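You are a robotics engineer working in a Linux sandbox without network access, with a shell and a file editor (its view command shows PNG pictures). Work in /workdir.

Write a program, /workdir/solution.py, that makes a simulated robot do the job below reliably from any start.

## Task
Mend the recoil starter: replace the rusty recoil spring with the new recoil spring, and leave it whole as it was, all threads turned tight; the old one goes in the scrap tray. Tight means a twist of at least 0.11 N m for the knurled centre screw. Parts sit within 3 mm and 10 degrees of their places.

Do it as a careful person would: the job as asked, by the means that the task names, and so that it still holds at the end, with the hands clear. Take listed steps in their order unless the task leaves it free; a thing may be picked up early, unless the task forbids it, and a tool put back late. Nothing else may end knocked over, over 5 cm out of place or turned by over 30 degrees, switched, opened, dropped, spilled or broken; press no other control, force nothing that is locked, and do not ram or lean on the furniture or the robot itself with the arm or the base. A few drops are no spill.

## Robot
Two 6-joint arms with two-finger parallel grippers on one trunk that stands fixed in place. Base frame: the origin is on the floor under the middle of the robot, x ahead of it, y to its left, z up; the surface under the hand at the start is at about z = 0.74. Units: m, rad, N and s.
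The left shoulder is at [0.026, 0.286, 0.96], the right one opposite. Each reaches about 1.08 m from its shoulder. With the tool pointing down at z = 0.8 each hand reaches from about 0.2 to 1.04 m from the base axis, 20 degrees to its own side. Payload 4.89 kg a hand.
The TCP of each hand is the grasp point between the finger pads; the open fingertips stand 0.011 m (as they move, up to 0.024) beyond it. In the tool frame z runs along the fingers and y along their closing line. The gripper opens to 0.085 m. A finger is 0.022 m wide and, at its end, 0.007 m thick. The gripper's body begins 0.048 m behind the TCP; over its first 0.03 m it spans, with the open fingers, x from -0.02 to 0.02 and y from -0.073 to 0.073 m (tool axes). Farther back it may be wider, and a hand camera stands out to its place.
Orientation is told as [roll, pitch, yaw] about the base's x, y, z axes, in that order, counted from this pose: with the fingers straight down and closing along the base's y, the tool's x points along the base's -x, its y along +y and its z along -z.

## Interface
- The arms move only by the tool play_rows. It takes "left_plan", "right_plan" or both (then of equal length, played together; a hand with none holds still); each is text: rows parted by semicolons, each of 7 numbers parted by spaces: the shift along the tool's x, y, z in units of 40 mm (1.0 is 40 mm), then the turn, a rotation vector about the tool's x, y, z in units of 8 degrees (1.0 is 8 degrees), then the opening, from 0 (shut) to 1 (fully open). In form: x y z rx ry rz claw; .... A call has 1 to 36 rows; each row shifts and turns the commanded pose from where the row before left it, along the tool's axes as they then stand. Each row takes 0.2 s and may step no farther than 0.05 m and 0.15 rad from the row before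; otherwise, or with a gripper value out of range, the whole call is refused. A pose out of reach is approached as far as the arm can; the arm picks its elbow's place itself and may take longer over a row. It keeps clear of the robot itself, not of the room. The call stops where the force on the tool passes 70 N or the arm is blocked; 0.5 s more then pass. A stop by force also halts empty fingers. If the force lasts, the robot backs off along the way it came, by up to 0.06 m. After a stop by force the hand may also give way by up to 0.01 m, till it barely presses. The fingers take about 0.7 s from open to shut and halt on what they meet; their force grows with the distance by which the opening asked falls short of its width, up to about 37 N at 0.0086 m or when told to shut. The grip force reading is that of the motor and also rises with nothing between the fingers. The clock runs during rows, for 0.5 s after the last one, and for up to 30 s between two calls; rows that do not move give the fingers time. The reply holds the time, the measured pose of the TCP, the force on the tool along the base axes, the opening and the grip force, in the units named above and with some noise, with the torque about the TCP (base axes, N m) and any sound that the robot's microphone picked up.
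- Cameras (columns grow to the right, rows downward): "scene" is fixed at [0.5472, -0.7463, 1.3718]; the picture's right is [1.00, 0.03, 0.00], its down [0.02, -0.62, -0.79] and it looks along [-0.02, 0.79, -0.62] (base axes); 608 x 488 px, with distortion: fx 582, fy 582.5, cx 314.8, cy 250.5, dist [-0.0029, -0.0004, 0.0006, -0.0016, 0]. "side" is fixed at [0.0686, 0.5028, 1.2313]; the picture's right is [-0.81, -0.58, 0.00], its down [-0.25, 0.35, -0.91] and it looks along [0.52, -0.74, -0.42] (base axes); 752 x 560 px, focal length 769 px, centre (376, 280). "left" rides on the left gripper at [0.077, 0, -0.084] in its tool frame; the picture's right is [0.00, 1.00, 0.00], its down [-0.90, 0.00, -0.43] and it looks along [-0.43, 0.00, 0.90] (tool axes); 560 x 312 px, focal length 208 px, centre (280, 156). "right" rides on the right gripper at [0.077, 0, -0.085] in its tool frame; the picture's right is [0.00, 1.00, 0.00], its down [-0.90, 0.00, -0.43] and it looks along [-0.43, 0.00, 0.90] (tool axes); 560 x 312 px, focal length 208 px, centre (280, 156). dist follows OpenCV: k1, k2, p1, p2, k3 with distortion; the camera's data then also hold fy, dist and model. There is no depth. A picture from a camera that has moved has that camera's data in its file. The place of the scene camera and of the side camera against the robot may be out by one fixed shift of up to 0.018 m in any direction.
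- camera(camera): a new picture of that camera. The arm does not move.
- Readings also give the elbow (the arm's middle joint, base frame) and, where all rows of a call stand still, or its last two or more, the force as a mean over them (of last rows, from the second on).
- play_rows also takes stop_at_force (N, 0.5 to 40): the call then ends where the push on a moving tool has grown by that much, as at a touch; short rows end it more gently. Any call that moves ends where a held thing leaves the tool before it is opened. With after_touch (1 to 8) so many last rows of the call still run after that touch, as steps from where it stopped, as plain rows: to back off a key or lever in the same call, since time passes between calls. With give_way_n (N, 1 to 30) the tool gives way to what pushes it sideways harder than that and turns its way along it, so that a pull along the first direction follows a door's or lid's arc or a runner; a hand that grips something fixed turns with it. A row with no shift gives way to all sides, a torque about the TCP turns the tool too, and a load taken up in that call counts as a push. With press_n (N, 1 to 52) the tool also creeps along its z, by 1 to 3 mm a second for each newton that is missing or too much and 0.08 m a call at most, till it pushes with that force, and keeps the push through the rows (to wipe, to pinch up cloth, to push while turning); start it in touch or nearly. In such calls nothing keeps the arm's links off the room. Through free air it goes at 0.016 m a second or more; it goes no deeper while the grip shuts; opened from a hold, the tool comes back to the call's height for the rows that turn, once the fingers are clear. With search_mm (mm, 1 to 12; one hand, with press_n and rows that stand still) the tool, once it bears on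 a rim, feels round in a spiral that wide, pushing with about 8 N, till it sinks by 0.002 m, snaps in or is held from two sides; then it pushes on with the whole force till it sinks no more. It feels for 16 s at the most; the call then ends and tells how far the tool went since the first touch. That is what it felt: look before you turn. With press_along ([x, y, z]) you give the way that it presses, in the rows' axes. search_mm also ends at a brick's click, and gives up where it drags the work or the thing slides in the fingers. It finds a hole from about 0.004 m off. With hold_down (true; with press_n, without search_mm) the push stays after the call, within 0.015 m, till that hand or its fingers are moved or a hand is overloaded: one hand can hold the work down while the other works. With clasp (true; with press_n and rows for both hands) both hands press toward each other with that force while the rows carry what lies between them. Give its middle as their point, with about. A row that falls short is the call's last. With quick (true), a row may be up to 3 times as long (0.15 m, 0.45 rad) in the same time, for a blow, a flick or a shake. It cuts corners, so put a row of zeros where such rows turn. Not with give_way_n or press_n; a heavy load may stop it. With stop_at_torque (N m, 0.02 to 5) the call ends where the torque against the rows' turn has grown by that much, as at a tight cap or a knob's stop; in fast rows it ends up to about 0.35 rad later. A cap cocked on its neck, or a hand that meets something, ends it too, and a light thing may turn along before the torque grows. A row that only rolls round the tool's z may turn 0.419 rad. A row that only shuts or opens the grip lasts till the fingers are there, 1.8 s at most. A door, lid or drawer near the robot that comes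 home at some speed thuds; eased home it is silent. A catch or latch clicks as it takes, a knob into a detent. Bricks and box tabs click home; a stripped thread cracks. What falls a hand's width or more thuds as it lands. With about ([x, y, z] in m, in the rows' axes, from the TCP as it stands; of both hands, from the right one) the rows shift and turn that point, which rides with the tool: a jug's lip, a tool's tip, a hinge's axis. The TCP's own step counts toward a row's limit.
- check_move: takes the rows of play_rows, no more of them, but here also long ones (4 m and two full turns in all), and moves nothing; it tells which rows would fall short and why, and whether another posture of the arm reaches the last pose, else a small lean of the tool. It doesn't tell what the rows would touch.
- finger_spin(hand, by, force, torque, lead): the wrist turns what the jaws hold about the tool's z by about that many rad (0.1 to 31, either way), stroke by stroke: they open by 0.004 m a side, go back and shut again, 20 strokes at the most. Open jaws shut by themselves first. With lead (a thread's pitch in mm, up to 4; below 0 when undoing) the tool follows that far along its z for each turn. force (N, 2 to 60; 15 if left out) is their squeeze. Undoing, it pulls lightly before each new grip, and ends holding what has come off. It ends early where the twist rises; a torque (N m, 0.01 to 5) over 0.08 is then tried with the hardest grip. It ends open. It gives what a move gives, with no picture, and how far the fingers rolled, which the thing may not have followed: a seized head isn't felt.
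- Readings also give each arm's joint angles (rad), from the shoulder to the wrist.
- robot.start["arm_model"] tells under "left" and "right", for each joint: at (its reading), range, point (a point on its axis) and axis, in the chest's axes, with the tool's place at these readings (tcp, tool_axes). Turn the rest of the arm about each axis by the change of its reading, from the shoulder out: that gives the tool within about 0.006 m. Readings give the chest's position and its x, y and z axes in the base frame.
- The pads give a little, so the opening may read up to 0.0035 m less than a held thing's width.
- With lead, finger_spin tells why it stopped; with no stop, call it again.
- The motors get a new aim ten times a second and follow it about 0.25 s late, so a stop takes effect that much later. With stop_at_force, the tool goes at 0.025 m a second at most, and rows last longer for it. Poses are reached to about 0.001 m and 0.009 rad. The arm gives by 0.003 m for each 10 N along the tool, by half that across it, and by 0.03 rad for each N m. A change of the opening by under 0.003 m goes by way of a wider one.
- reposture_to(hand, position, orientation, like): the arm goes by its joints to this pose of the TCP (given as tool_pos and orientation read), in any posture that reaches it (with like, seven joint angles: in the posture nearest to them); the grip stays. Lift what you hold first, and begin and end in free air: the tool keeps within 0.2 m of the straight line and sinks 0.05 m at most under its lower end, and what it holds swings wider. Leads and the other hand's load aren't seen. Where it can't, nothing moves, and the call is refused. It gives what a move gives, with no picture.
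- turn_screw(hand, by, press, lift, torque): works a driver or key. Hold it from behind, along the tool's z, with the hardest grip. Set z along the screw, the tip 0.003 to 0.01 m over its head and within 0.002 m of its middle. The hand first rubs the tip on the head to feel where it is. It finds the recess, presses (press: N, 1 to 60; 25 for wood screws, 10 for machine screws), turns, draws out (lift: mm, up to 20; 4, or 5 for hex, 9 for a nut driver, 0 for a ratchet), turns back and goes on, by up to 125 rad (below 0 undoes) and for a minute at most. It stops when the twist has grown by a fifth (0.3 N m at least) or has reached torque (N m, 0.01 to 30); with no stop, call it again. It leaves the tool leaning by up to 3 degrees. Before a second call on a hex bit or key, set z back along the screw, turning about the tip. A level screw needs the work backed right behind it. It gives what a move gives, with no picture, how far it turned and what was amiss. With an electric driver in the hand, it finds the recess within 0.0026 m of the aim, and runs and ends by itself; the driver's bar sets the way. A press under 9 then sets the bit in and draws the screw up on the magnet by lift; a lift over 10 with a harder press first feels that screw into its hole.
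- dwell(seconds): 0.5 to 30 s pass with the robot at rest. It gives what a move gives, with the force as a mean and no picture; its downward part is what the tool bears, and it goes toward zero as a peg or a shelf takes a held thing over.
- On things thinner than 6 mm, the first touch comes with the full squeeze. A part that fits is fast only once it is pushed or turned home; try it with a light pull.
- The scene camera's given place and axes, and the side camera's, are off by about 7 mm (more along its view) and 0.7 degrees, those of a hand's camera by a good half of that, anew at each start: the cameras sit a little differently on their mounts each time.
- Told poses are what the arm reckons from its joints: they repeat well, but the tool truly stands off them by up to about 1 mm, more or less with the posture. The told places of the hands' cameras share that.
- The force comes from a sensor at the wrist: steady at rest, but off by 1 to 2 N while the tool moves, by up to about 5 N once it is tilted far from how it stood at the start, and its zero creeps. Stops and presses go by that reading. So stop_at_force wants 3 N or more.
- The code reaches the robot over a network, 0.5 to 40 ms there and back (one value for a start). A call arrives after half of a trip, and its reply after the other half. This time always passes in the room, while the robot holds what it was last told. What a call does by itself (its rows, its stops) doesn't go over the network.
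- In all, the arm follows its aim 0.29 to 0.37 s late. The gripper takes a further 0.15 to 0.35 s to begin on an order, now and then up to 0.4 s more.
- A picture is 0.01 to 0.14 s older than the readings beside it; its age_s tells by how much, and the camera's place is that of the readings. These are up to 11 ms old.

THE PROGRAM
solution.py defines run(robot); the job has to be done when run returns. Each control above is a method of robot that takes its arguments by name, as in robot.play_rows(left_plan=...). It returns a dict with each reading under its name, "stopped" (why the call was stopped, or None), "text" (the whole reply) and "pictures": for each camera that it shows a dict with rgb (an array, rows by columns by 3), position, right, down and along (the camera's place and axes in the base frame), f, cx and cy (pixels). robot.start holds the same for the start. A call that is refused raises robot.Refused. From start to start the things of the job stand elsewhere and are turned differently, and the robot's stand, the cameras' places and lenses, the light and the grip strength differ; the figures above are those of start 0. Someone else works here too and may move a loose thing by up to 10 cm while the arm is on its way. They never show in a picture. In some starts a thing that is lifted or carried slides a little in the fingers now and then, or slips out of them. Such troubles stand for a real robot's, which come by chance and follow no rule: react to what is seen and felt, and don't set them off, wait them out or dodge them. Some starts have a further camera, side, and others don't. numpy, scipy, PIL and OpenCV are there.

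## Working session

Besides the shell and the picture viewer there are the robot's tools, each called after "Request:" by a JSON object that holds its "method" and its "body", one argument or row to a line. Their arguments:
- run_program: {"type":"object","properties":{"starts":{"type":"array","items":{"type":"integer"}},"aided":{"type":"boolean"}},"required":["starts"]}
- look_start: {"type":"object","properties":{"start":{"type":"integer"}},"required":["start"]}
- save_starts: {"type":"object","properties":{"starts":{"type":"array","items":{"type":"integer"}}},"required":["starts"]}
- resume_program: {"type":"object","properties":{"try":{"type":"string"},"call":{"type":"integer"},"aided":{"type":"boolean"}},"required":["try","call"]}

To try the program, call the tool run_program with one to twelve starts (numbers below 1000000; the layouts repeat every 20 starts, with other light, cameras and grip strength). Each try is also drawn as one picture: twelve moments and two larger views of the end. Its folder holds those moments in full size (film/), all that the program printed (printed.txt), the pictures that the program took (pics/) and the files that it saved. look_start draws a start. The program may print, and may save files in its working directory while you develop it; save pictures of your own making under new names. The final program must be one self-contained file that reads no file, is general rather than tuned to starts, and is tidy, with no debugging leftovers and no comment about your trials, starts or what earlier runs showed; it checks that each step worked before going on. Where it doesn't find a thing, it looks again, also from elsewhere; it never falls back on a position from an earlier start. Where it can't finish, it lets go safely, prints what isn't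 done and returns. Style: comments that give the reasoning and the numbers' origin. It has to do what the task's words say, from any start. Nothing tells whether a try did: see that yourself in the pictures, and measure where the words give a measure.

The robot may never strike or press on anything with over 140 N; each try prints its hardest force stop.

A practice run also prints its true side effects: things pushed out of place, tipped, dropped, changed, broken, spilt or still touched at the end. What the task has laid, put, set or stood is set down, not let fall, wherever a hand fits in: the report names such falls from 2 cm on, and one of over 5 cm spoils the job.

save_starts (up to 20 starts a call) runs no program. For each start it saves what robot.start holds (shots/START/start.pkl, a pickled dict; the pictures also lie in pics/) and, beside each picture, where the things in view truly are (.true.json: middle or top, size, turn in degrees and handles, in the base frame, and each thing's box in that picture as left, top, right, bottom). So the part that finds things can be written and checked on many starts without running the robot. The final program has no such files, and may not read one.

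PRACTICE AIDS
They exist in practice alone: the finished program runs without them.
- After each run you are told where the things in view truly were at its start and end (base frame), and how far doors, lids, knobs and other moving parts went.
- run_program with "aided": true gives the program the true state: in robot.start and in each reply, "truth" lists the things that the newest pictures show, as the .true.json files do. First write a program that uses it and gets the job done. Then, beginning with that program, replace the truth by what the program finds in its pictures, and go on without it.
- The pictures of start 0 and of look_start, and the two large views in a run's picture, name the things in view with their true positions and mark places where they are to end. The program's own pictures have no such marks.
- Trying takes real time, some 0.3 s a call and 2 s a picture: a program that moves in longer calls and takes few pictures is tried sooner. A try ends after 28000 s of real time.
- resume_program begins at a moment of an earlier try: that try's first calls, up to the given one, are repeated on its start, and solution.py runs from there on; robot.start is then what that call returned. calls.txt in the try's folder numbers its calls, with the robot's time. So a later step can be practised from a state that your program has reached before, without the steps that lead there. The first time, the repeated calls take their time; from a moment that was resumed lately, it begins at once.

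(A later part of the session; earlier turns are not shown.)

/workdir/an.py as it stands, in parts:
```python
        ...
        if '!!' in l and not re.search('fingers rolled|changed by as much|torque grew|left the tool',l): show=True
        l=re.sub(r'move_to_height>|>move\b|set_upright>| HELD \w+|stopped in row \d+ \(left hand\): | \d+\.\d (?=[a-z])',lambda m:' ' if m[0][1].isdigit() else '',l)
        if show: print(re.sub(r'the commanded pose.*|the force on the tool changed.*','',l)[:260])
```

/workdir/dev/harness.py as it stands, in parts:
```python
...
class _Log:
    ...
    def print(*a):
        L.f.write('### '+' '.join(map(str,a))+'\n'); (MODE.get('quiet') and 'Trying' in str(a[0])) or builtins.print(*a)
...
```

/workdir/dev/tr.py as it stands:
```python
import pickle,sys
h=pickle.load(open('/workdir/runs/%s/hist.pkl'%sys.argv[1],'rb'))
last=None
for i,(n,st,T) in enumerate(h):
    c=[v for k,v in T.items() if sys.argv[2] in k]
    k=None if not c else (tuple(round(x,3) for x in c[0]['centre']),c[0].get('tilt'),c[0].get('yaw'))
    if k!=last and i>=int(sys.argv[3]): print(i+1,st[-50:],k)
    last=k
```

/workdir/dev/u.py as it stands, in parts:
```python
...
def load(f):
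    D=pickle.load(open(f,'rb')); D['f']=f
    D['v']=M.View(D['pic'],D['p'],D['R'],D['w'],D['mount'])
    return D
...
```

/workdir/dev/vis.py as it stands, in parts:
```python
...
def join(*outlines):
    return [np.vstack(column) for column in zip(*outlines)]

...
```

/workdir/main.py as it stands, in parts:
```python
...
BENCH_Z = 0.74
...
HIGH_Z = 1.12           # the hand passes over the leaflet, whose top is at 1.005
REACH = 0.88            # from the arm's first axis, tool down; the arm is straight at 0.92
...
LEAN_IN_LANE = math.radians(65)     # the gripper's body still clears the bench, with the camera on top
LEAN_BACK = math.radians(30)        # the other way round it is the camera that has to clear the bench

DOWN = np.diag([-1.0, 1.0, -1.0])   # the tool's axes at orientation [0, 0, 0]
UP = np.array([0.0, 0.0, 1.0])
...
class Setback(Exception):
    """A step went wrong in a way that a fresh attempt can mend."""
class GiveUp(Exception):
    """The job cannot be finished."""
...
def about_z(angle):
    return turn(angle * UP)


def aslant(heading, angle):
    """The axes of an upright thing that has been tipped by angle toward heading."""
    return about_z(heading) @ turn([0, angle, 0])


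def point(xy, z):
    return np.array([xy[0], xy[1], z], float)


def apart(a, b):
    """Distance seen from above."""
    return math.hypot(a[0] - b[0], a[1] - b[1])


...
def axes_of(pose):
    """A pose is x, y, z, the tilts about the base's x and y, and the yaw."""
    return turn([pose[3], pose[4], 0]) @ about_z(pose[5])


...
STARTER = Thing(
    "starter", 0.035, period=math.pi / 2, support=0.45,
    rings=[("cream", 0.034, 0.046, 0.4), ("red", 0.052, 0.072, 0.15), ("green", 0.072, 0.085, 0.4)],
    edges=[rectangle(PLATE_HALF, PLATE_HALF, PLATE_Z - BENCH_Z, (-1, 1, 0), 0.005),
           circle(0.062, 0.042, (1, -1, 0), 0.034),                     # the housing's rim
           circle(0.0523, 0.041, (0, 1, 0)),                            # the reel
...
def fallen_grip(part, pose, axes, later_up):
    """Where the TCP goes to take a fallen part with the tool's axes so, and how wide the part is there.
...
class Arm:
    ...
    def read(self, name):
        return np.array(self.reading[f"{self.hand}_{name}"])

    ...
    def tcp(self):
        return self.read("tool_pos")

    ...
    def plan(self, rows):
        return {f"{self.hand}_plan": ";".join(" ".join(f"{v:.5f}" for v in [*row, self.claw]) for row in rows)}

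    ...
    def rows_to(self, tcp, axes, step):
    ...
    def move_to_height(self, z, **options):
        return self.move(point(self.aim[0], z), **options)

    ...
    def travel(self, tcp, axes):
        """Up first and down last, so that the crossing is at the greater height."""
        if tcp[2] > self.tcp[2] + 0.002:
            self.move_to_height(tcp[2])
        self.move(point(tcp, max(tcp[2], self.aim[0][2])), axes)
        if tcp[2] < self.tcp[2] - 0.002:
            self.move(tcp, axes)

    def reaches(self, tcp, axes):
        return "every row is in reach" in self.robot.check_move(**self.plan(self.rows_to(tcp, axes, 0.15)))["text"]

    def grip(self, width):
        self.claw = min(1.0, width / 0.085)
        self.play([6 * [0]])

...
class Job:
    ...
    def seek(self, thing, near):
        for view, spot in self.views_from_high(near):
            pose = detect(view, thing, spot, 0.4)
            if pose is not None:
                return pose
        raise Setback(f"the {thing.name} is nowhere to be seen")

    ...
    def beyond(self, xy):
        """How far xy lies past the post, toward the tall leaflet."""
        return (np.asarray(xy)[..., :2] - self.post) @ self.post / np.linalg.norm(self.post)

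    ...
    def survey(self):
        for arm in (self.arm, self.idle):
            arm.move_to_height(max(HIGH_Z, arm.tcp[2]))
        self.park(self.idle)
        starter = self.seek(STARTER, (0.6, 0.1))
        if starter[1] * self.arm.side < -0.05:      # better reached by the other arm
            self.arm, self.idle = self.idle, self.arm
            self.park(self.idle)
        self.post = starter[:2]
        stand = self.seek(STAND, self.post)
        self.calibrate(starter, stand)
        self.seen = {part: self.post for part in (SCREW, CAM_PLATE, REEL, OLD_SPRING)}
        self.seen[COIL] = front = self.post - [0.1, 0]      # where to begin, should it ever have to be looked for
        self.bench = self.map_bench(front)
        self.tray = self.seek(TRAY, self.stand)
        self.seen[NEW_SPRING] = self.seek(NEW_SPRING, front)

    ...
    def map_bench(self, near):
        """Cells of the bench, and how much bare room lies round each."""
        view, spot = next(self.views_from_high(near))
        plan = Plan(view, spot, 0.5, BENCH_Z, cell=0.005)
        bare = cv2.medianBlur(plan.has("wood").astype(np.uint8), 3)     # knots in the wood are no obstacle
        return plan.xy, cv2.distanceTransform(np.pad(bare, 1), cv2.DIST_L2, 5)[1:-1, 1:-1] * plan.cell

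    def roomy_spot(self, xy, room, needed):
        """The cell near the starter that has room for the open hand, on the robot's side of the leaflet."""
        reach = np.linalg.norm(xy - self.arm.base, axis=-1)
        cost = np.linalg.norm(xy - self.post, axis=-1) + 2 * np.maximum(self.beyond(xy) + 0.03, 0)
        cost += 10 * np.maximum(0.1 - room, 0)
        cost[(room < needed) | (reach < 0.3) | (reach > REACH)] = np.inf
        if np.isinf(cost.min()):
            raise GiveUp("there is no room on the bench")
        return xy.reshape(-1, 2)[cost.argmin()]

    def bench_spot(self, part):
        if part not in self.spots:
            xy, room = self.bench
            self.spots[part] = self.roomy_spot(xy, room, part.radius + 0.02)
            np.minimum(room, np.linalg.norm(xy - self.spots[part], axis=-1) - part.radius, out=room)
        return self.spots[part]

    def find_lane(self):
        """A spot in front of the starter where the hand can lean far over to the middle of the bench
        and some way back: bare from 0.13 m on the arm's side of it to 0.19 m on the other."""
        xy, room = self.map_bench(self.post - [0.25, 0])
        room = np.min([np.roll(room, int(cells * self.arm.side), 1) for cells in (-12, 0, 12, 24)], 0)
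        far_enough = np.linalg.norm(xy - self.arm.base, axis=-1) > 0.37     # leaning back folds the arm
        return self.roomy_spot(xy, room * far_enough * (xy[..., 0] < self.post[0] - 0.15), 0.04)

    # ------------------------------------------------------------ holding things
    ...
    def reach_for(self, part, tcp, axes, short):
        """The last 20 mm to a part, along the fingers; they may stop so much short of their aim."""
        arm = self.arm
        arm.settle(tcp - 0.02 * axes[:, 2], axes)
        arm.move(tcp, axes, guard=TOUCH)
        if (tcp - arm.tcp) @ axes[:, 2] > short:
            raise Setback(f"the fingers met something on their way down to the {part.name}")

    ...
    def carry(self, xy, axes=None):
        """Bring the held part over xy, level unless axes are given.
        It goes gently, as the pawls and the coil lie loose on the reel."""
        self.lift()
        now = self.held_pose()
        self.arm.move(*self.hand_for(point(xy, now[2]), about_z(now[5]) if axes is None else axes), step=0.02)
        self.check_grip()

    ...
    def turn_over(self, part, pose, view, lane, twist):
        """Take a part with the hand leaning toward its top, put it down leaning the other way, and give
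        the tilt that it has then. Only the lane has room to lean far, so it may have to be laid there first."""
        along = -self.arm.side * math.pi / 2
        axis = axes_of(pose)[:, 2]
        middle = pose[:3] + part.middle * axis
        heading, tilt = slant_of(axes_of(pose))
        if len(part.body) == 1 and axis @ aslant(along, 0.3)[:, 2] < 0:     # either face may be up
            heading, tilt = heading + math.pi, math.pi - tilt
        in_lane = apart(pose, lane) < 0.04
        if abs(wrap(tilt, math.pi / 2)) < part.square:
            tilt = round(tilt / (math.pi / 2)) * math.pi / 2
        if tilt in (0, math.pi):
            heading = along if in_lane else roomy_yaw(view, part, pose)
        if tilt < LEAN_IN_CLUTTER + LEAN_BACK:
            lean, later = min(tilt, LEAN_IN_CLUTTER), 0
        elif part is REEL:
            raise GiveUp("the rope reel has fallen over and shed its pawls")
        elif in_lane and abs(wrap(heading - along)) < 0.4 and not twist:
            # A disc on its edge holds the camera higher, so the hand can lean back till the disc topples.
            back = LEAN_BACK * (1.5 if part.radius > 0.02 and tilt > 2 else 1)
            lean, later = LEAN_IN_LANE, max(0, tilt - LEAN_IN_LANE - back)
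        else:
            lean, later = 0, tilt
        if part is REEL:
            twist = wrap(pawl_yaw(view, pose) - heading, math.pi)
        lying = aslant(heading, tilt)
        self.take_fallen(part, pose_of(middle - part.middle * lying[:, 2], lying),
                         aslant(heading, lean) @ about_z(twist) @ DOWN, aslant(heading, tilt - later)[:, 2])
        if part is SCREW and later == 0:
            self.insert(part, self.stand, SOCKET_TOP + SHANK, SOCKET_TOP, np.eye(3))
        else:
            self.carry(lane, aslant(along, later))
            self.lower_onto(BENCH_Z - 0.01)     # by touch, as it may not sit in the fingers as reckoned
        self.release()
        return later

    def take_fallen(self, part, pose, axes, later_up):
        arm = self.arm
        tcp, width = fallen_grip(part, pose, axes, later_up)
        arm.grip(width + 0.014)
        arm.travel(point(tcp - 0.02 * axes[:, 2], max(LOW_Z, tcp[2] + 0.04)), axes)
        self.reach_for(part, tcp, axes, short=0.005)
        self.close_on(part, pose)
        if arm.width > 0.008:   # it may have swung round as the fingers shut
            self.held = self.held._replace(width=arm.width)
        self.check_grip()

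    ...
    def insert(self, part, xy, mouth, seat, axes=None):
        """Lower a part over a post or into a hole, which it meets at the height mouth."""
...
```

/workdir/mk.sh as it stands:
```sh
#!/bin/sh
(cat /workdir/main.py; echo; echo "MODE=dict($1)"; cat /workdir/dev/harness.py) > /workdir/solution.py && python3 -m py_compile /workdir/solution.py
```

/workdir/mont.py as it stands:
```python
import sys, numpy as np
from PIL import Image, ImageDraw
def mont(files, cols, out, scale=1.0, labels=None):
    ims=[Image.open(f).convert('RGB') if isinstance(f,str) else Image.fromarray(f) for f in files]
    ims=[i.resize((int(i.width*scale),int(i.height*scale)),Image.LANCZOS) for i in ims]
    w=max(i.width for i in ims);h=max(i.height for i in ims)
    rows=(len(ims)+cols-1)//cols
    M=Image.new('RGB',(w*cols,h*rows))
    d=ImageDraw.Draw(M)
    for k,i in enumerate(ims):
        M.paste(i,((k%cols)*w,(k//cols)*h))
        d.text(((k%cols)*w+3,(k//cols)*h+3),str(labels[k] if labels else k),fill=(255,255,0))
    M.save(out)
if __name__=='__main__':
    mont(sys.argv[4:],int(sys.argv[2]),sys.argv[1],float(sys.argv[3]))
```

```bash
cd /workdir; grep -v DET runs/045_start65/log.txt | awk '$1>=126 && $1<=134 || $1>=140 && $1<=147 || $1>=154 && $1<=162 || $1>=169 && $1<=180' | sed 's/set_upright>//' | cut -c1-230; python dev/tr.py 045_start65 'scrap tray' 0; python - <<'E'
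import sys; sys.path.insert(0,'/workdir')
from mont import mont
import glob,pickle
fs=[pickle.load(open(f,'rb'))['pic']['rgb'] for f in sorted(glob.glob('/workdir/runs/045_start65/c12[1-5].pkl'))]
mont(fs,3,'/workdir/m.png')
E
```

```text
126  419.8 turn_over>take_fallen>grip p[304.1, -205.2, 879.7] o[0.0, 0.0, 1.57] w68.3 F[-0.4, -0.2, -0.3]
127  422.3 turn_over>take_fallen>travel>move p[303.3, -215.8, 880.0] o[0.21, -0.2, 0.74] w68.3 F[0.3, 0.0, 0.5] !! left hand out of reach, approached as far as the arm can: row 9 (row 9: the arm would meet the other arm; short by 
128  423.2 turn_over>take_fallen>reach_for>settle>move p[303.3, -216.0, 880.0] o[0.21, -0.2, 0.74] w68.3 F[0.6, 0.2, 0.3] !! left hand out of reach, approached as far as the arm can: row 1 (row 1: the arm would meet the other arm;
129  424.1 turn_over>take_fallen>reach_for>settle>move p[303.3, -216.0, 880.0] o[0.21, -0.2, 0.74] w68.3 F[0.3, 0.4, 0.2] !! left hand out of reach, approached as far as the arm can: row 1 (row 1: the arm would meet the other arm;
130  425.0 turn_over>take_fallen>reach_for>settle>move p[303.3, -216.0, 880.0] o[0.21, -0.2, 0.74] w68.3 F[0.4, 0.3, 0.4] !! left hand out of reach, approached as far as the arm can: row 1 (row 1: the arm would meet the other arm;
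131  425.9 turn_over>take_fallen>reach_for>move p[303.3, -216.0, 880.0] o[0.21, -0.2, 0.74] w68.3 F[0.2, 0.3, 0.3] !! left hand out of reach, approached as far as the arm can: row 1 (row 1: the arm would meet the other arm; short 
132  427.2 hunt>grip p[303.3, -216.0, 880.0] o[0.21, -0.2, 0.74] w85.1 F[-0.1, 0.2, -0.1]
133  428.1 hunt>look_down>travel>move p[303.3, -216.0, 880.0] o[0.21, -0.2, 0.74] w85.1 F[0.0, 0.3, 0.3] !! left hand out of reach, approached as far as the arm can: row 1 (row 1: the arm would meet the other arm; short by 0.0 m a
134 PIC hunt>look_down>look
140  435.6 turn_over>take_fallen>grip p[304.0, -216.5, 879.7] o[0.02, -0.17, 0.87] w68.3 F[-0.3, 0.4, 0.2]
141  436.4 turn_over>take_fallen>travel>move p[304.0, -216.5, 879.7] o[0.02, -0.17, 0.87] w68.3 F[-0.3, 0.5, 0.0] !! left hand out of reach, approached as far as the arm can: row 1 (row 1: the arm would meet the other arm; short b
142  437.3 turn_over>take_fallen>reach_for>settle>move p[304.0, -216.5, 879.6] o[0.02, -0.17, 0.87] w68.3 F[-0.4, 0.6, 0.0] !! left hand out of reach, approached as far as the arm can: row 1 (row 1: the arm would meet the other ar
143  438.2 turn_over>take_fallen>reach_for>settle>move p[304.0, -216.5, 879.6] o[0.02, -0.17, 0.87] w68.3 F[-0.3, 0.8, 0.3] !! left hand out of reach, approached as far as the arm can: row 1 (row 1: the arm would meet the other ar
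144  439.1 turn_over>take_fallen>reach_for>settle>move p[304.0, -216.5, 879.7] o[0.02, -0.17, 0.87] w68.3 F[-0.3, 0.8, 0.1] !! left hand out of reach, approached as far as the arm can: row 1 (row 1: the arm would meet the other ar
145  440.0 turn_over>take_fallen>reach_for>move p[304.0, -216.5, 879.6] o[0.02, -0.17, 0.87] w68.3 F[-0.4, 1.0, 0.1] !! left hand out of reach, approached as far as the arm can: row 1 (row 1: the arm would meet the other arm; shor
146  441.5 hunt>grip p[304.0, -216.5, 879.6] o[0.02, -0.17, 0.87] w85.1 F[-0.1, 0.8, 0.1]
147  442.4 hunt>look_down>travel>move p[304.0, -216.5, 879.7] o[0.02, -0.17, 0.87] w85.1 F[-0.4, 0.5, 0.1] !! left hand out of reach, approached as far as the arm can: row 1 (row 1: the arm would meet the other arm; short by 0.0 m
154  449.8 turn_over>take_fallen>grip p[303.7, -217.3, 880.5] o[-0.04, -0.09, 0.79] w68.3 F[0.0, 0.1, 0.8]
155  450.7 turn_over>take_fallen>travel>move p[303.7, -217.3, 880.5] o[-0.04, -0.09, 0.79] w68.3 F[-0.1, 0.0, 0.9] !! left hand out of reach, approached as far as the arm can: row 1 (row 1: the arm would meet the other arm; short 
156  451.6 turn_over>take_fallen>reach_for>settle>move p[303.7, -217.3, 880.5] o[-0.04, -0.09, 0.79] w68.3 F[-0.2, -0.1, 1.1] !! left hand out of reach, approached as far as the arm can: row 1 (row 1: the arm would meet the other 
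157  452.5 turn_over>take_fallen>reach_for>settle>move p[303.7, -217.3, 880.5] o[-0.04, -0.09, 0.79] w68.3 F[-0.3, 0.1, 0.8]
158  453.4 turn_over>take_fallen>reach_for>settle>move p[303.7, -217.3, 880.5] o[-0.04, -0.09, 0.79] w68.3 F[0.0, 0.1, 0.6] !! left hand out of reach, approached as far as the arm can: row 1 (row 1: the arm would meet the other ar
159  454.3 turn_over>take_fallen>reach_for>settle>move p[303.7, -217.3, 880.5] o[-0.04, -0.09, 0.79] w68.3 F[-0.5, 0.3, 0.9] !! left hand out of reach, approached as far as the arm can: row 1 (row 1: the arm would meet the other a
160  455.2 turn_over>take_fallen>reach_for>move p[303.7, -217.3, 880.5] o[-0.04, -0.09, 0.79] w68.3 F[-0.4, 0.1, 0.9] !! left hand out of reach, approached as far as the arm can: row 1 (row 1: the arm would meet the other arm; sho
161  456.5 hunt>grip p[303.7, -217.3, 880.5] o[-0.04, -0.09, 0.79] w85.1 F[-0.3, -0.1, 0.7]
162  457.4 hunt>look_down>travel>move p[303.7, -217.3, 880.5] o[-0.04, -0.09, 0.79] w85.1 F[-0.4, -0.1, 0.8] !! left hand out of reach, approached as far as the arm can: row 1 (row 1: the arm would meet the other arm; short by 0.0
169  471.8 turn_over>take_fallen>grip p[303.7, -217.1, 880.6] o[-0.01, 0.03, 2.26] w68.3 F[-0.4, 0.2, 0.0]
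170  479.2 turn_over>take_fallen>travel>move p[303.7, -217.1, 880.4] o[-0.01, -0.01, 0.34] w68.3 F[-0.8, -0.5, 0.1]
171  484.1 turn_over>take_fallen>reach_for>settle>move p[304.2, -216.9, 787.0] o[-0.0, -0.0, 0.17] w68.3 F[-0.5, 0.2, 0.3]
172  485.6 turn_over>take_fallen>reach_for>settle>move p[302.5, -216.6, 787.1] o[-0.0, 0.0, 0.0] w68.3 F[-0.2, 0.1, 0.7]
173  486.9 turn_over>take_fallen>reach_for>settle>move p[302.7, -215.7, 786.0] o[-0.0, 0.0, 0.0] w68.3 F[-0.1, 0.0, 1.1]
174  488.8 turn_over>take_fallen>reach_for>move p[302.7, -216.0, 766.9] o[0.0, 0.0, -0.0] w68.3 F[-0.6, 0.0, 0.9]
175  490.8 turn_over>take_fallen>close_on>grip p[302.7, -215.9, 767.2] o[0.0, 0.0, -0.0] w52.5 F[-0.3, 0.0, 1.2]
176  495.6 turn_over>carry>lift>move_to_height>move p[302.7, -216.0, 857.5] o[0.0, 0.0, -0.0] w52.5 F[-0.4, -0.1, -1.3] HELD cam p true[-1.3, 1.0, 14.5] est[-0.2, -0.2, 13.9] tilt 179/180
177  496.9 turn_over>carry>move p[304.5, -205.2, 857.3] o[0.0, 0.0, -0.0] w52.5 F[-0.6, -0.5, 0.1] HELD cam p true[-1.5, 0.2, 15.3] est[-0.2, -0.2, 13.9] tilt 179/180
178  501.7 turn_over>lower_onto>lower>move_to_height>move p[305.1, -205.9, 766.8] o[0.0, 0.0, -0.0] w52.5 F[0.2, -0.4, 1.5] HELD cam p true[-0.9, 0.9, 14.8] est[-0.2, -0.2, 13.9] tilt 180/180 !! stopped in row 21 (left hand): the 
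179  503.0 turn_over>release>let_go>grip p[304.6, -205.4, 766.9] o[0.0, 0.0, -0.0] w66.5 F[0.1, -0.2, 0.5]
180  505.7 turn_over>release>move p[304.0, -205.0, 802.0] o[0.0, 0.0, -0.0] w66.5 F[-0.5, -0.2, 0.1]
1 survey>move_to_height>move ((0.47, -0.285, 0.754), 0, -90.0)
```

View /workdir/m.png

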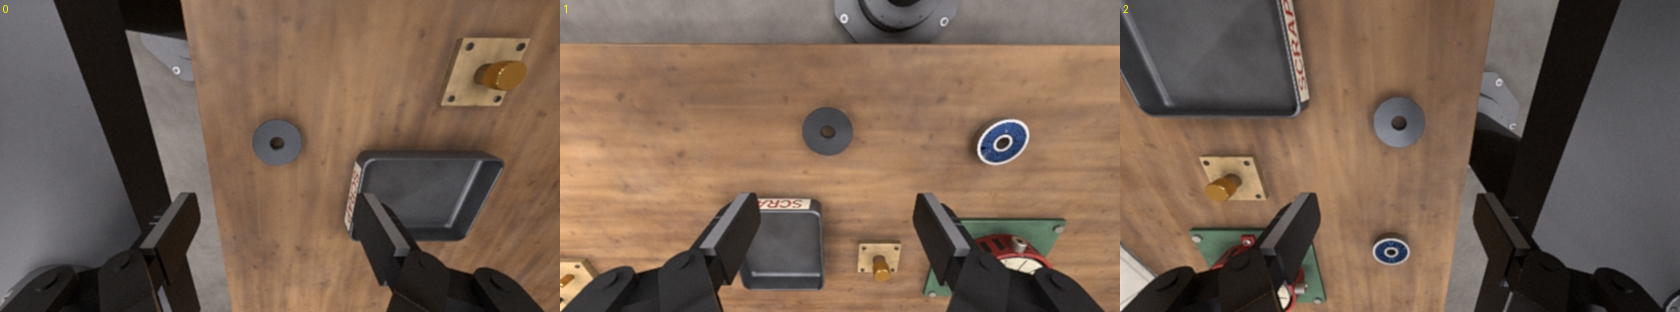

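```bash
cd /workdir; (cat main.py; cat <<'E'


def run(robot):
    job = Job(robot); arm, idle = job.arm, job.idle
    for a in (arm, idle): a.move_to_height(max(HIGH_Z, a.tcp[2]))
    along = -math.pi/2
    for park in ([0.45,-0.55,1.15],[0.35,-0.7,1.15],[0.2,-0.75,1.15]):
        arm.travel(np.array([0.45,0.1,0.95]),DOWN)
        idle.travel(np.array(park), DOWN)
        print('park',park, idle.tcp, idle.read('elbow'))
        for x in (0.28,0.33,0.38,0.45):
            line=''
            for y in np.arange(0.2,-0.36,-0.05):
                arm.travel(np.array([x,y,0.90]),DOWN)
                s=''
                for ax in (aslant(along,LEAN_IN_LANE)@DOWN, aslant(along,-LEAN_BACK*1.5)@about_z(0)@DOWN, aslant(along,-LEAN_BACK)@DOWN):
                    rows=arm.rows_to(np.array([x,y,0.88]),ax,0.15)
                    rows.append([*(ax.T@np.array([0,0,-0.12])/0.04),0,0,0])
                    t=robot.check_move(**arm.plan(rows))['text']
                    s+='.' if 'every row is in reach' in t else 'A' if 'other arm' in t else 'X'
                line+=' %s'%s
            print(x,line)
E
) > solution.py
```

```text
(no output)
```

Request:
{"method": "run_program", "body": {
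  "starts": [65],
  "aided": true
}}

```text
start 65: the program ran to its end; ended at 275 s after 592 calls; force stops 0; side effects: none; picture: runs/048_start65/film.png
truly, at the start (base frame, m): new recoil spring middle [0.314, -0.028, 0.747], turned -146.0 degrees; rope reel middle [0.51, 0.02, 0.785], turned -90.0 degrees; yellow starter pawl middle [0.51, 0.002, 0.8], turned -90.0 degrees; yellow starter pawl middle [0.51, 0.038, 0.8], turned 90.0 degrees; friction coil middle [0.51, 0.02, 0.801], turned -90.0 degrees; cam plate middle [0.51, 0.02, 0.815], turned -90.0 degrees; knurled centre screw middle [0.51, 0.02, 0.823], turned -90.0 degrees; scrap tray top [0.47, -0.285, 0.744], turned 90.0 degrees; scrap tray middle [0.47, -0.285, 0.754], turned -90.0 degrees; starter leaflet middle [0.797, -0.002, 0.873], turned -78.0 degrees
truly, at the end (base frame, m): new recoil spring middle [0.314, -0.028, 0.747], turned -146.0 degrees; rope reel middle [0.51, 0.02, 0.785], turned -90.0 degrees; yellow starter pawl middle [0.51, 0.002, 0.8], turned -90.0 degrees; yellow starter pawl middle [0.51, 0.038, 0.8], turned 90.0 degrees; friction coil middle [0.51, 0.02, 0.801], turned -90.0 degrees; cam plate middle [0.51, 0.02, 0.815], turned -90.0 degrees; knurled centre screw middle [0.51, 0.02, 0.823], turned -90.0 degrees; scrap tray top [0.47, -0.285, 0.744], turned 90.0 degrees; scrap tray middle [0.47, -0.285, 0.754], turned -90.0 degrees; bronze pivot bush middle [0.54, -0.62, 0.757], turned -90.0 degrees; rubber damper middle [0.598, -0.62, 0.756], turned -90.0 degrees; bronze pivot bush middle [0.54, -0.67, 0.757], turned -90.0 degrees; blue retaining cap middle [0.656, -0.62, 0.754], turned -90.0 degrees; rubber damper middle [0.598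, -0.67, 0.756], turned -90.0 degrees; blue retaining cap middle [0.656, -0.67, 0.754], turned -90.0 degrees
park [0.45, -0.55, 1.15] [ 0.4505 -0.5501  1.1499] [-0.0171 -0.352   1.3721]
0.28  .XX .XX .X. ... ... ... A.. A.. A.. A.. AAA AAA
0.33  .X. ... ... ... ... ... ... ... X.. X.. X.. X..
0.38  ... ... ... ... ... ... ... ... X.. X.. X.. X..
0.45  ... ... ... ... ... ... ... X.. X.. X.. X.. X..
park [0.35, -0.7, 1.15] [ 0.3502 -0.6992  1.1497] [ 0.0161 -0.3169  1.3701]
0.28  .XX .XX .X. ... ... A.. A.. A.. A.. A.A AAA AAA
0.33  .X. ... ... ... ... ... ... ... X.. X.. X.. A.A
0.38  ... ... ... ... ... ... ... ... X.. X.. X.. X..
0.45  ... ... ... ... ... ... ... X.. X.. X.. X.. X..
park [0.2, -0.75, 1.15] [ 0.1999 -0.7495  1.1494] [ 0.064  -0.262   1.3541]
0.28  .XX .XX .X. ... ... ... A.. A.. A.. A.. AAA AAA
0.33  .X. ... ... ... ... ... ... ... X.. X.. A.. A..
0.38  ... ... ... ... ... ... ... ... X.. X.. X.. X..
0.45  ... ... ... ... ... ... ... X.. X.. X.. X.. X..
```

```bash
cd /workdir; cat dev/t7.py; (cat main.py; cat <<'E'


def run(robot):
    job = Job(robot); arm, idle = job.arm, job.idle
    for a in (arm, idle): a.move_to_height(max(HIGH_Z, a.tcp[2]))
    job.park(idle)
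    out={1:[], -1:[]}
    why=set()
    for x in (0.28,0.33,0.38,0.45,0.55,0.62):
        line={1:'',-1:''}
        for y in np.arange(0.6,-0.36,-0.08):
            arm.travel(np.array([x,y,0.90]),DOWN)
            for sg in (1,-1):
                along=sg*math.pi/2
                s=''
                for ax in (aslant(along,LEAN_IN_LANE)@DOWN, aslant(along,-LEAN_BACK*1.5)@about_z(0)@DOWN, aslant(along,-LEAN_BACK)@DOWN):
                    rows=arm.rows_to(np.array([x,y,0.88]),ax,0.15)
                    rows.append([*(ax.T@np.array([0,0,-0.12])/0.04),0,0,0])
                    t=robot.check_move(**arm.plan(rows))['text']
                    s+='.' if 'every row is in reach' in t else 'A' if 'other arm' in t else 'X'
                    if s[-1]=='X' and len(why)<400: why.add((x,round(y,2),sg,len(s),t[:260]))
                line[sg]+=' %s'%s
        for sg in (1,-1): out[sg].append('%.2f %s'%(x,line[sg]))
    print('y    '+' '.join('%3d'%round(100*y) for y in np.arange(0.6,-0.36,-0.08)))
    for sg in (1,-1): print(sg); print('\n'.join(out[sg]))
    open('why.txt','w').write('\n'.join(map(str,sorted(why))))
E
) > solution.py
```

```text
from u import *
ims=[]
for f,st in pics(sys.argv[1],'find_lane'):
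    D=load(f); v=D['v']; post=D['post']
    spot=post-[0.25,0]
    plan=M.Plan(v,spot,0.5,M.BENCH_Z,cell=0.005)
    bare=cv2.medianBlur(plan.has('wood').astype(np.uint8),3)
    room=cv2.distanceTransform(np.pad(bare,1),cv2.DIST_L2,5)[1:-1,1:-1]*plan.cell
    xy=plan.xy
    r2=np.min([np.roll(room,c,1) for c in (-12,0,12,24)],0)
    rgb=v.sample(D['pic']['rgb'],v.pixels(np.dstack([xy,np.full(xy.shape[:2],M.BENCH_Z)])))
    o=rgb.copy(); o[bare==0]//=3; o[r2>0.06]=(0,255,0)
    d=np.linalg.norm(xy-[0.06,0.42],axis=-1); o[abs(d-0.37)<0.004]=(255,0,0); o[abs(xy[...,0]-post[0]+0.15)<0.003]=(255,0,0)
    ims.append(np.ascontiguousarray(o[::-1,::-1])); print(tag(f),post.round(2))
mont(ims[:8],4,'/workdir/m.png',1.6)
```

Request:
{"method": "run_program", "body": {
  "starts": [1],
  "aided": true
}}

```text
start 1: the program ran to its end; ended at 164 s after 509 calls; force stops 0; side effects: none; picture: runs/049_start1/film.png
truly, at the start (base frame, m): new recoil spring middle [0.64, -0.095, 0.747], turned -176.0 degrees; rope reel middle [0.71, 0.12, 0.785], turned -90.0 degrees; yellow starter pawl middle [0.71, 0.102, 0.8], turned -90.0 degrees; yellow starter pawl middle [0.71, 0.138, 0.8], turned 90.0 degrees; cam plate middle [0.71, 0.12, 0.815], turned -90.0 degrees; knurled centre screw middle [0.71, 0.12, 0.823], turned -90.0 degrees; scrap tray top [0.506, -0.076, 0.744], turned -88.0 degrees; scrap tray middle [0.506, -0.076, 0.754], turned 92.0 degrees; bronze pivot bush middle [0.74, -0.52, 0.757], turned -90.0 degrees; rubber damper middle [0.798, -0.52, 0.756], turned -90.0 degrees; bronze pivot bush middle [0.74, -0.57, 0.757], turned -90.0 degrees; blue retaining cap middle [0.856, -0.52, 0.754], turned -90.0 degrees
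truly, at the end (base frame, m): new recoil spring middle [0.64, -0.095, 0.747], turned -176.0 degrees; rope reel middle [0.71, 0.12, 0.785], turned -90.0 degrees; yellow starter pawl middle [0.71, 0.102, 0.8], turned -90.0 degrees; yellow starter pawl middle [0.71, 0.138, 0.8], turned 90.0 degrees; cam plate middle [0.71, 0.12, 0.815], turned -90.0 degrees; knurled centre screw middle [0.71, 0.12, 0.823], turned -90.0 degrees; scrap tray top [0.506, -0.076, 0.744], turned -88.0 degrees; scrap tray middle [0.506, -0.076, 0.754], turned 92.0 degrees; rubber damper middle [0.798, -0.52, 0.756], turned -90.0 degrees; blue retaining cap middle [0.856, -0.52, 0.754], turned -90.0 degrees; rubber damper middle [0.798, -0.57, 0.756], turned -90.0 degrees
y     60  52  44  36  28  20  12   4  -4 -12 -20 -28
1
0.28  .XX .XX XXX X.. X.. X.. X.. X.. X.. ... .AA AAA
0.33  .XX .XX ... ... ... ... ... ... ... ... ... .X.
0.38  ... ... ... ... ... ... ... ... ... ... ... .X.
0.45  ... ... ... ... ... ... ... ... ... ... ... .XX
0.55  ... ... ... ... ... ... ... ... ... ... .X. .XX
0.62  ... ... ... ... ... ... ... ... ... .X. .XX .XX
-1
0.28  X.. X.. .XX .XX .XX .XX .XX ... ... A.. A.. AAA
0.33  X.. X.. ... ... .XX .X. ... ... ... ... X.. X..
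0.38  X.. X.. ... ... ... ... ... ... ... ... X.. X..
0.45  X.. X.. ... ... ... ... ... ... ... ... X.. X..
0.55  X.. X.. ... ... ... ... ... ... ... X.. X.. X..
0.62  X.. X.. ... ... ... ... ... ... ... X.. X.. X..
```

```bash
cd /workdir; python - <<'E'
s=open('main.py').read()
def rep(a,b):
    global s
    assert s.count(a)==1,(s.count(a),a)
    s=s.replace(a,b)
rep('''    def roomy_spot(self, xy, room, needed):
        """The cell near the starter that has room for the open hand, on the robot's side of the leaflet."""
        reach = np.linalg.norm(xy - self.arm.base, axis=-1)
        cost = np.linalg.norm(xy - self.post, axis=-1) + 2 * np.maximum(self.beyond(xy) + 0.03, 0)
        cost += 10 * np.maximum(0.1 - room, 0)
        cost[(room < needed) | (reach < 0.3) | (reach > REACH)] = np.inf
        if np.isinf(cost.min()):
            raise GiveUp("there is no room on the bench")
        return xy.reshape(-1, 2)[cost.argmin()]

    def bench_spot(self, part):
        if part not in self.spots:
            xy, room = self.bench
            self.spots[part] = self.roomy_spot(xy, room, part.radius + 0.02)
            np.minimum(room, np.linalg.norm(xy - self.spots[part], axis=-1) - part.radius, out=room)
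        return self.spots[part]

    def find_lane(self):
        """A spot in front of the starter where the hand can lean far over to the middle of the bench
        and some way back: bare from 0.13 m on the arm's side of it to 0.19 m on the other."""
        xy, room = self.map_bench(self.post - [0.25, 0])
        room = np.min([np.roll(room, int(cells * self.arm.side), 1) for cells in (-12, 0, 12, 24)], 0)
        far_enough = np.linalg.norm(xy - self.arm.base, axis=-1) > 0.37     # leaning back folds the arm
        return self.roomy_spot(xy, room * far_enough * (xy[..., 0] < self.post[0] - 0.15), 0.04)
''','''    def roomy_spots(self, xy, room, needed):
        """Cells with room for the open hand: first those near the starter, on the robot's side of the leaflet."""
        reach = np.linalg.norm(xy - self.arm.base, axis=-1)
        cost = np.linalg.norm(xy - self.post, axis=-1) + 2 * np.maximum(self.beyond(xy) + 0.03, 0)
        cost += 10 * np.maximum(0.1 - room, 0)
        cost[(room < needed) | (reach < 0.3) | (reach > REACH)] = np.inf
        while np.isfinite(cost.min()):
            spot = xy.reshape(-1, 2)[cost.argmin()]
            yield spot
            cost[np.linalg.norm(xy - spot, axis=-1) < 0.03] = np.inf

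    def bench_spot(self, part):
        if part not in self.spots:
            xy, room = self.bench
            spot = next(self.roomy_spots(xy, room, part.radius + 0.02), None)
            if spot is None:
                raise GiveUp(f"there is no room on the bench for the {part.name}")
            self.spots[part] = spot
            np.minimum(room, np.linalg.norm(xy - spot, axis=-1) - part.radius, out=room)
        return self.spots[part]

    def find_lane(self):
        """A spot in front of the starter, and a heading along the bench, such that the hand can lean
        far over that way and somewhat back: bare for 0.16 m the one way and 0.1 m the other."""
        arm = self.arm
        xy, room = self.map_bench(self.post - [0.25, 0])
        room *= xy[..., 0] < self.post[0] - 0.15
        for needed in (0.06, 0.04):
            for way in (-arm.side, arm.side):
                heading = way * math.pi / 2
                along = np.min([np.roll(room, -int(way) * cells, 1) for cells in (-12, 0, 12, 24)], 0)
                for spot in self.roomy_spots(xy, along, needed):
                    if all(arm.reaches(point(spot, BENCH_Z + 0.02), aslant(heading, lean) @ DOWN)
                           for lean in (LEAN_IN_LANE, -LEAN_TO_TOPPLE)):
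                        return spot, heading
        raise GiveUp("there is no room on the bench to turn a part over")
''')
rep('''LEAN_BACK = math.radians(30)        # the other way round it is the camera that has to clear the bench
''','''LEAN_BACK = math.radians(30)        # the other way round it is the camera that has to clear the bench
LEAN_TO_TOPPLE = math.radians(45)   # as before, but a disc on its edge holds the camera higher
''')
rep('''            # A disc on its edge holds the camera higher, so the hand can lean back till the disc topples.
            back = LEAN_BACK * (1.5 if part.radius > 0.02 and tilt > 2 else 1)
''','''            back = LEAN_TO_TOPPLE if part.radius > 0.02 and tilt > 2 else LEAN_BACK     # a disc, upside down
''')
rep('''        along = -self.arm.side * math.pi / 2
        axis = axes_of(pose)[:, 2]
''','''        spot, along = lane
        axis = axes_of(pose)[:, 2]
''')
rep("in_lane = apart(pose, lane) < 0.04","in_lane = apart(pose, spot) < 0.04")
rep("self.carry(lane, aslant(along, later))","self.carry(spot, aslant(along, later))")
rep('''        tcp, width = fallen_grip(part, pose, axes, later_up)
        arm.grip(width + 0.014)
''','''        tcp, width = fallen_grip(part, pose, axes, later_up)
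        if not arm.reaches(tcp, axes):
            raise Setback(f"the arm cannot get at the {part.name} that way round")
        arm.grip(width + 0.014)
''')
rep('''raise Setback(f"the fingers met something on their way down to the {part.name}")''','''raise Setback(f"the fingers stopped short of the {part.name}")''')
rep('''        starter = self.seek(STARTER, (0.6, 0.1))
''','''        starter = self.seek(STARTER, (0.6, 0.1))    # the search begins in the middle of the arm's reach
''')
open('main.py','w').write(s)
E
grep -n "roomy_spot\b" main.py; grep -v DET runs/045_start67/log.txt | awk '$1>=93 && $1<=112 || /###/' | sed 's/set_upright>//' | cut -c1-210 | head -40; python dev/tr.py 045_start67 'cam plate' 70
```

```text
### DROP call 76 z862 cam plate onto_bench carry 0/11: [40.0, 114.0] z746 tilt 180 yaw -166.0
### Trying again: the held thing left the tool.
### Trying again: the cam plate does not stand where it was.
### Trying again: the cam plate does not stand where it was.
 93  321.0 hunt>look_down>travel>move p[704.7, 283.6, 880.2] o[0.0, -0.0, 1.57] w85.1 F[0.4, 0.1, -0.1]
 94 PIC hunt>look_down>look
### FALLEN 94 cam plate views 3 like 0.91 err [-1.3, 0.2, 1.4] slant [161.0, 174.0] true [40.0, 114.0] z746 tilt 180
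 95  323.4 find_lane>map_bench>views_from_high>grip p[704.7, 283.7, 880.2] o[0.0, -0.0, 1.57] w85.1 F[0.7, -0.2, -0.5]
 96  326.1 find_lane>map_bench>views_from_high>travel>move_to_height>move p[704.0, 283.4, 1120.1] o[0.0, -0.0, 1.57] w85.1 F[0.6, -0.1, -0.7]
 97  329.5 find_lane>map_bench>views_from_high>travel>move p[410.0, 169.7, 1120.0] o[-0.0, -0.0, 0.0] w85.1 F[1.1, 0.7, 0.3]
 98 PIC find_lane>map_bench>views_from_high>look
 99  330.8 turn_over>take_fallen>grip p[410.1, 169.8, 1120.0] o[-0.0, -0.0, 0.0] w68.0 F[0.9, 1.0, 0.1]
100  334.1 turn_over>take_fallen>travel>move p[698.9, 285.9, 1119.3] o[0.0, -0.0, -1.31] w68.0 F[0.4, -0.2, -0.1]
101  336.7 turn_over>take_fallen>travel>move p[699.0, 285.6, 879.7] o[0.0, -0.0, -1.3] w68.0 F[0.7, 0.3, 0.2]
102  341.6 turn_over>take_fallen>reach_for>settle>move p[698.6, 285.0, 785.1] o[0.0, -0.0, -1.32] w68.0 F[0.7, 0.3, 0.1]
103  343.4 turn_over>take_fallen>reach_for>move p[698.7, 284.8, 765.1] o[0.0, 0.0, -1.31] w68.0 F[0.3, 0.0, 0.2]
104  345.2 turn_over>take_fallen>close_on>grip p[698.7, 284.8, 765.2] o[0.0, 0.0, -1.31] w0.0 F[0.5, 0.1, 0.3]
### Trying again: the cam plate is not in the fingers.
105  346.7 withdraw>let_go>grip p[698.7, 284.8, 765.2] o[0.0, -0.0, -1.31] w30.0 F[0.5, 0.1, 0.2]
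106  352.3 withdraw>move_to_height>move p[698.9, 284.8, 879.7] o[0.0, -0.0, -1.31] w30.0 F[0.3, 0.4, 0.4]
107  354.0 hunt>grip p[698.9, 284.8, 879.6] o[0.0, -0.0, -1.31] w84.8 F[0.4, 0.5, 0.6]
108  355.4 hunt>look_down>travel>move p[698.8, 284.8, 879.6] o[0.0, -0.0, -1.57] w84.8 F[0.8, -0.5, 0.3]
109 PIC hunt>look_down>look
110  358.9 hunt>look_down>travel>move p[699.4, 285.2, 880.1] o[0.0, 0.0, -0.0] w84.8 F[0.7, 0.2, 0.1]
111 PIC hunt>look_down>look
112  362.4 hunt>look_down>travel>move p[699.8, 285.1, 880.5] o[0.0, -0.0, 1.57] w84.8 F[0.3, -0.1, -0.4]
### FALLEN 113 cam plate views 3 like 0.91 err [1.7, -0.1, 6.5] slant [-10.0, 7.0] true [111.0, 171.0] z746 tilt 180
### FALLEN 117 cam plate views 1 like 0.00 
### FALLEN 119 cam plate views 2 like 0.87 err [0.7, 0.4, 8.0] slant [12.0, 18.0] true [111.0, 171.0] z746 tilt 180
### FALLEN 121 cam plate views 3 like 0.58 err [-97.5, -422.1, 18.7] slant [67.0, 107.0] true [111.0, 171.0] z746 tilt 180
### FALLEN 128 cam plate views 3 like 0.45 err [-92.6, -434.3, 7.8] slant [33.0, 142.0] true [111.0, 171.0] z746 tilt 180
### FALLEN 131 cam plate views 4 like 0.41 err [227.2, -41.7, 18.2] slant [143.0, 49.0] true [111.0, 171.0] z746 tilt 180
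### FALLEN 133 cam plate views 5 like 0.46 err [316.0, -371.7, 20.2] slant [163.0, 97.0] true [111.0, 171.0] z746 tilt 180
### FALLEN 135 cam plate views 6 like 0.37 err [263.4, -47.8, 9.1] slant [-153.0, 21.0] true [111.0, 171.0] z746 tilt 180
### FALLEN 137 cam plate views 7 like 0.48 err [-419.7, 107.2, 5.6] slant [49.0, 151.0] true [111.0, 171.0] z746 tilt 180
### FALLEN 144 cam plate views 3 like 0.43 err [-320.4, 308.1, 15.0] slant [-93.0, 37.0] true [111.0, 171.0] z746 tilt 180
### FALLEN 150 cam plate views 3 like 0.51 err [-420.8, 114.0, 19.7] slant [-119.0, 102.0] true [111.0, 171.0] z746 tilt 180
### FALLEN 156 cam plate views 3 like 0.40 err [-330.8, 303.1, 18.4] slant [-111.0, 50.0] true [111.0, 171.0] z746 tilt 180
### FALLEN 162 cam plate views 3 like 0.50 err [-419.9, 152.2, 57.3] slant [58.0, 76.0] true [111.0, 171.0] z746 tilt 180
### Stopped: the cam plate is nowhere to be seen within reach. Not done: take the cam plate off; j.shift(NEW_SPRING,j.onto_bench).
72 take>close_on>grip ((0.66, 0.171, 0.815), 0, -90.0)
73 onto_bench>carry>lift>move_to_height>move ((0.66, 0.171, 0.838), 0, -90.0)
74 onto_bench>carry>move ((0.7, 0.284, 0.746), 180, -166.0)
99 pright>turn_over>take_fallen>reach_for>settle>move ((0.771, 0.341, 0.746), 180, -165.0)
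```

```bash
cd /workdir; ./mk.sh "drop=('centre screw',), tops=('into_stand',), phases=(0,1,0), quiet=1, steps=[0,1,2]"
```

```text
(no output)
```

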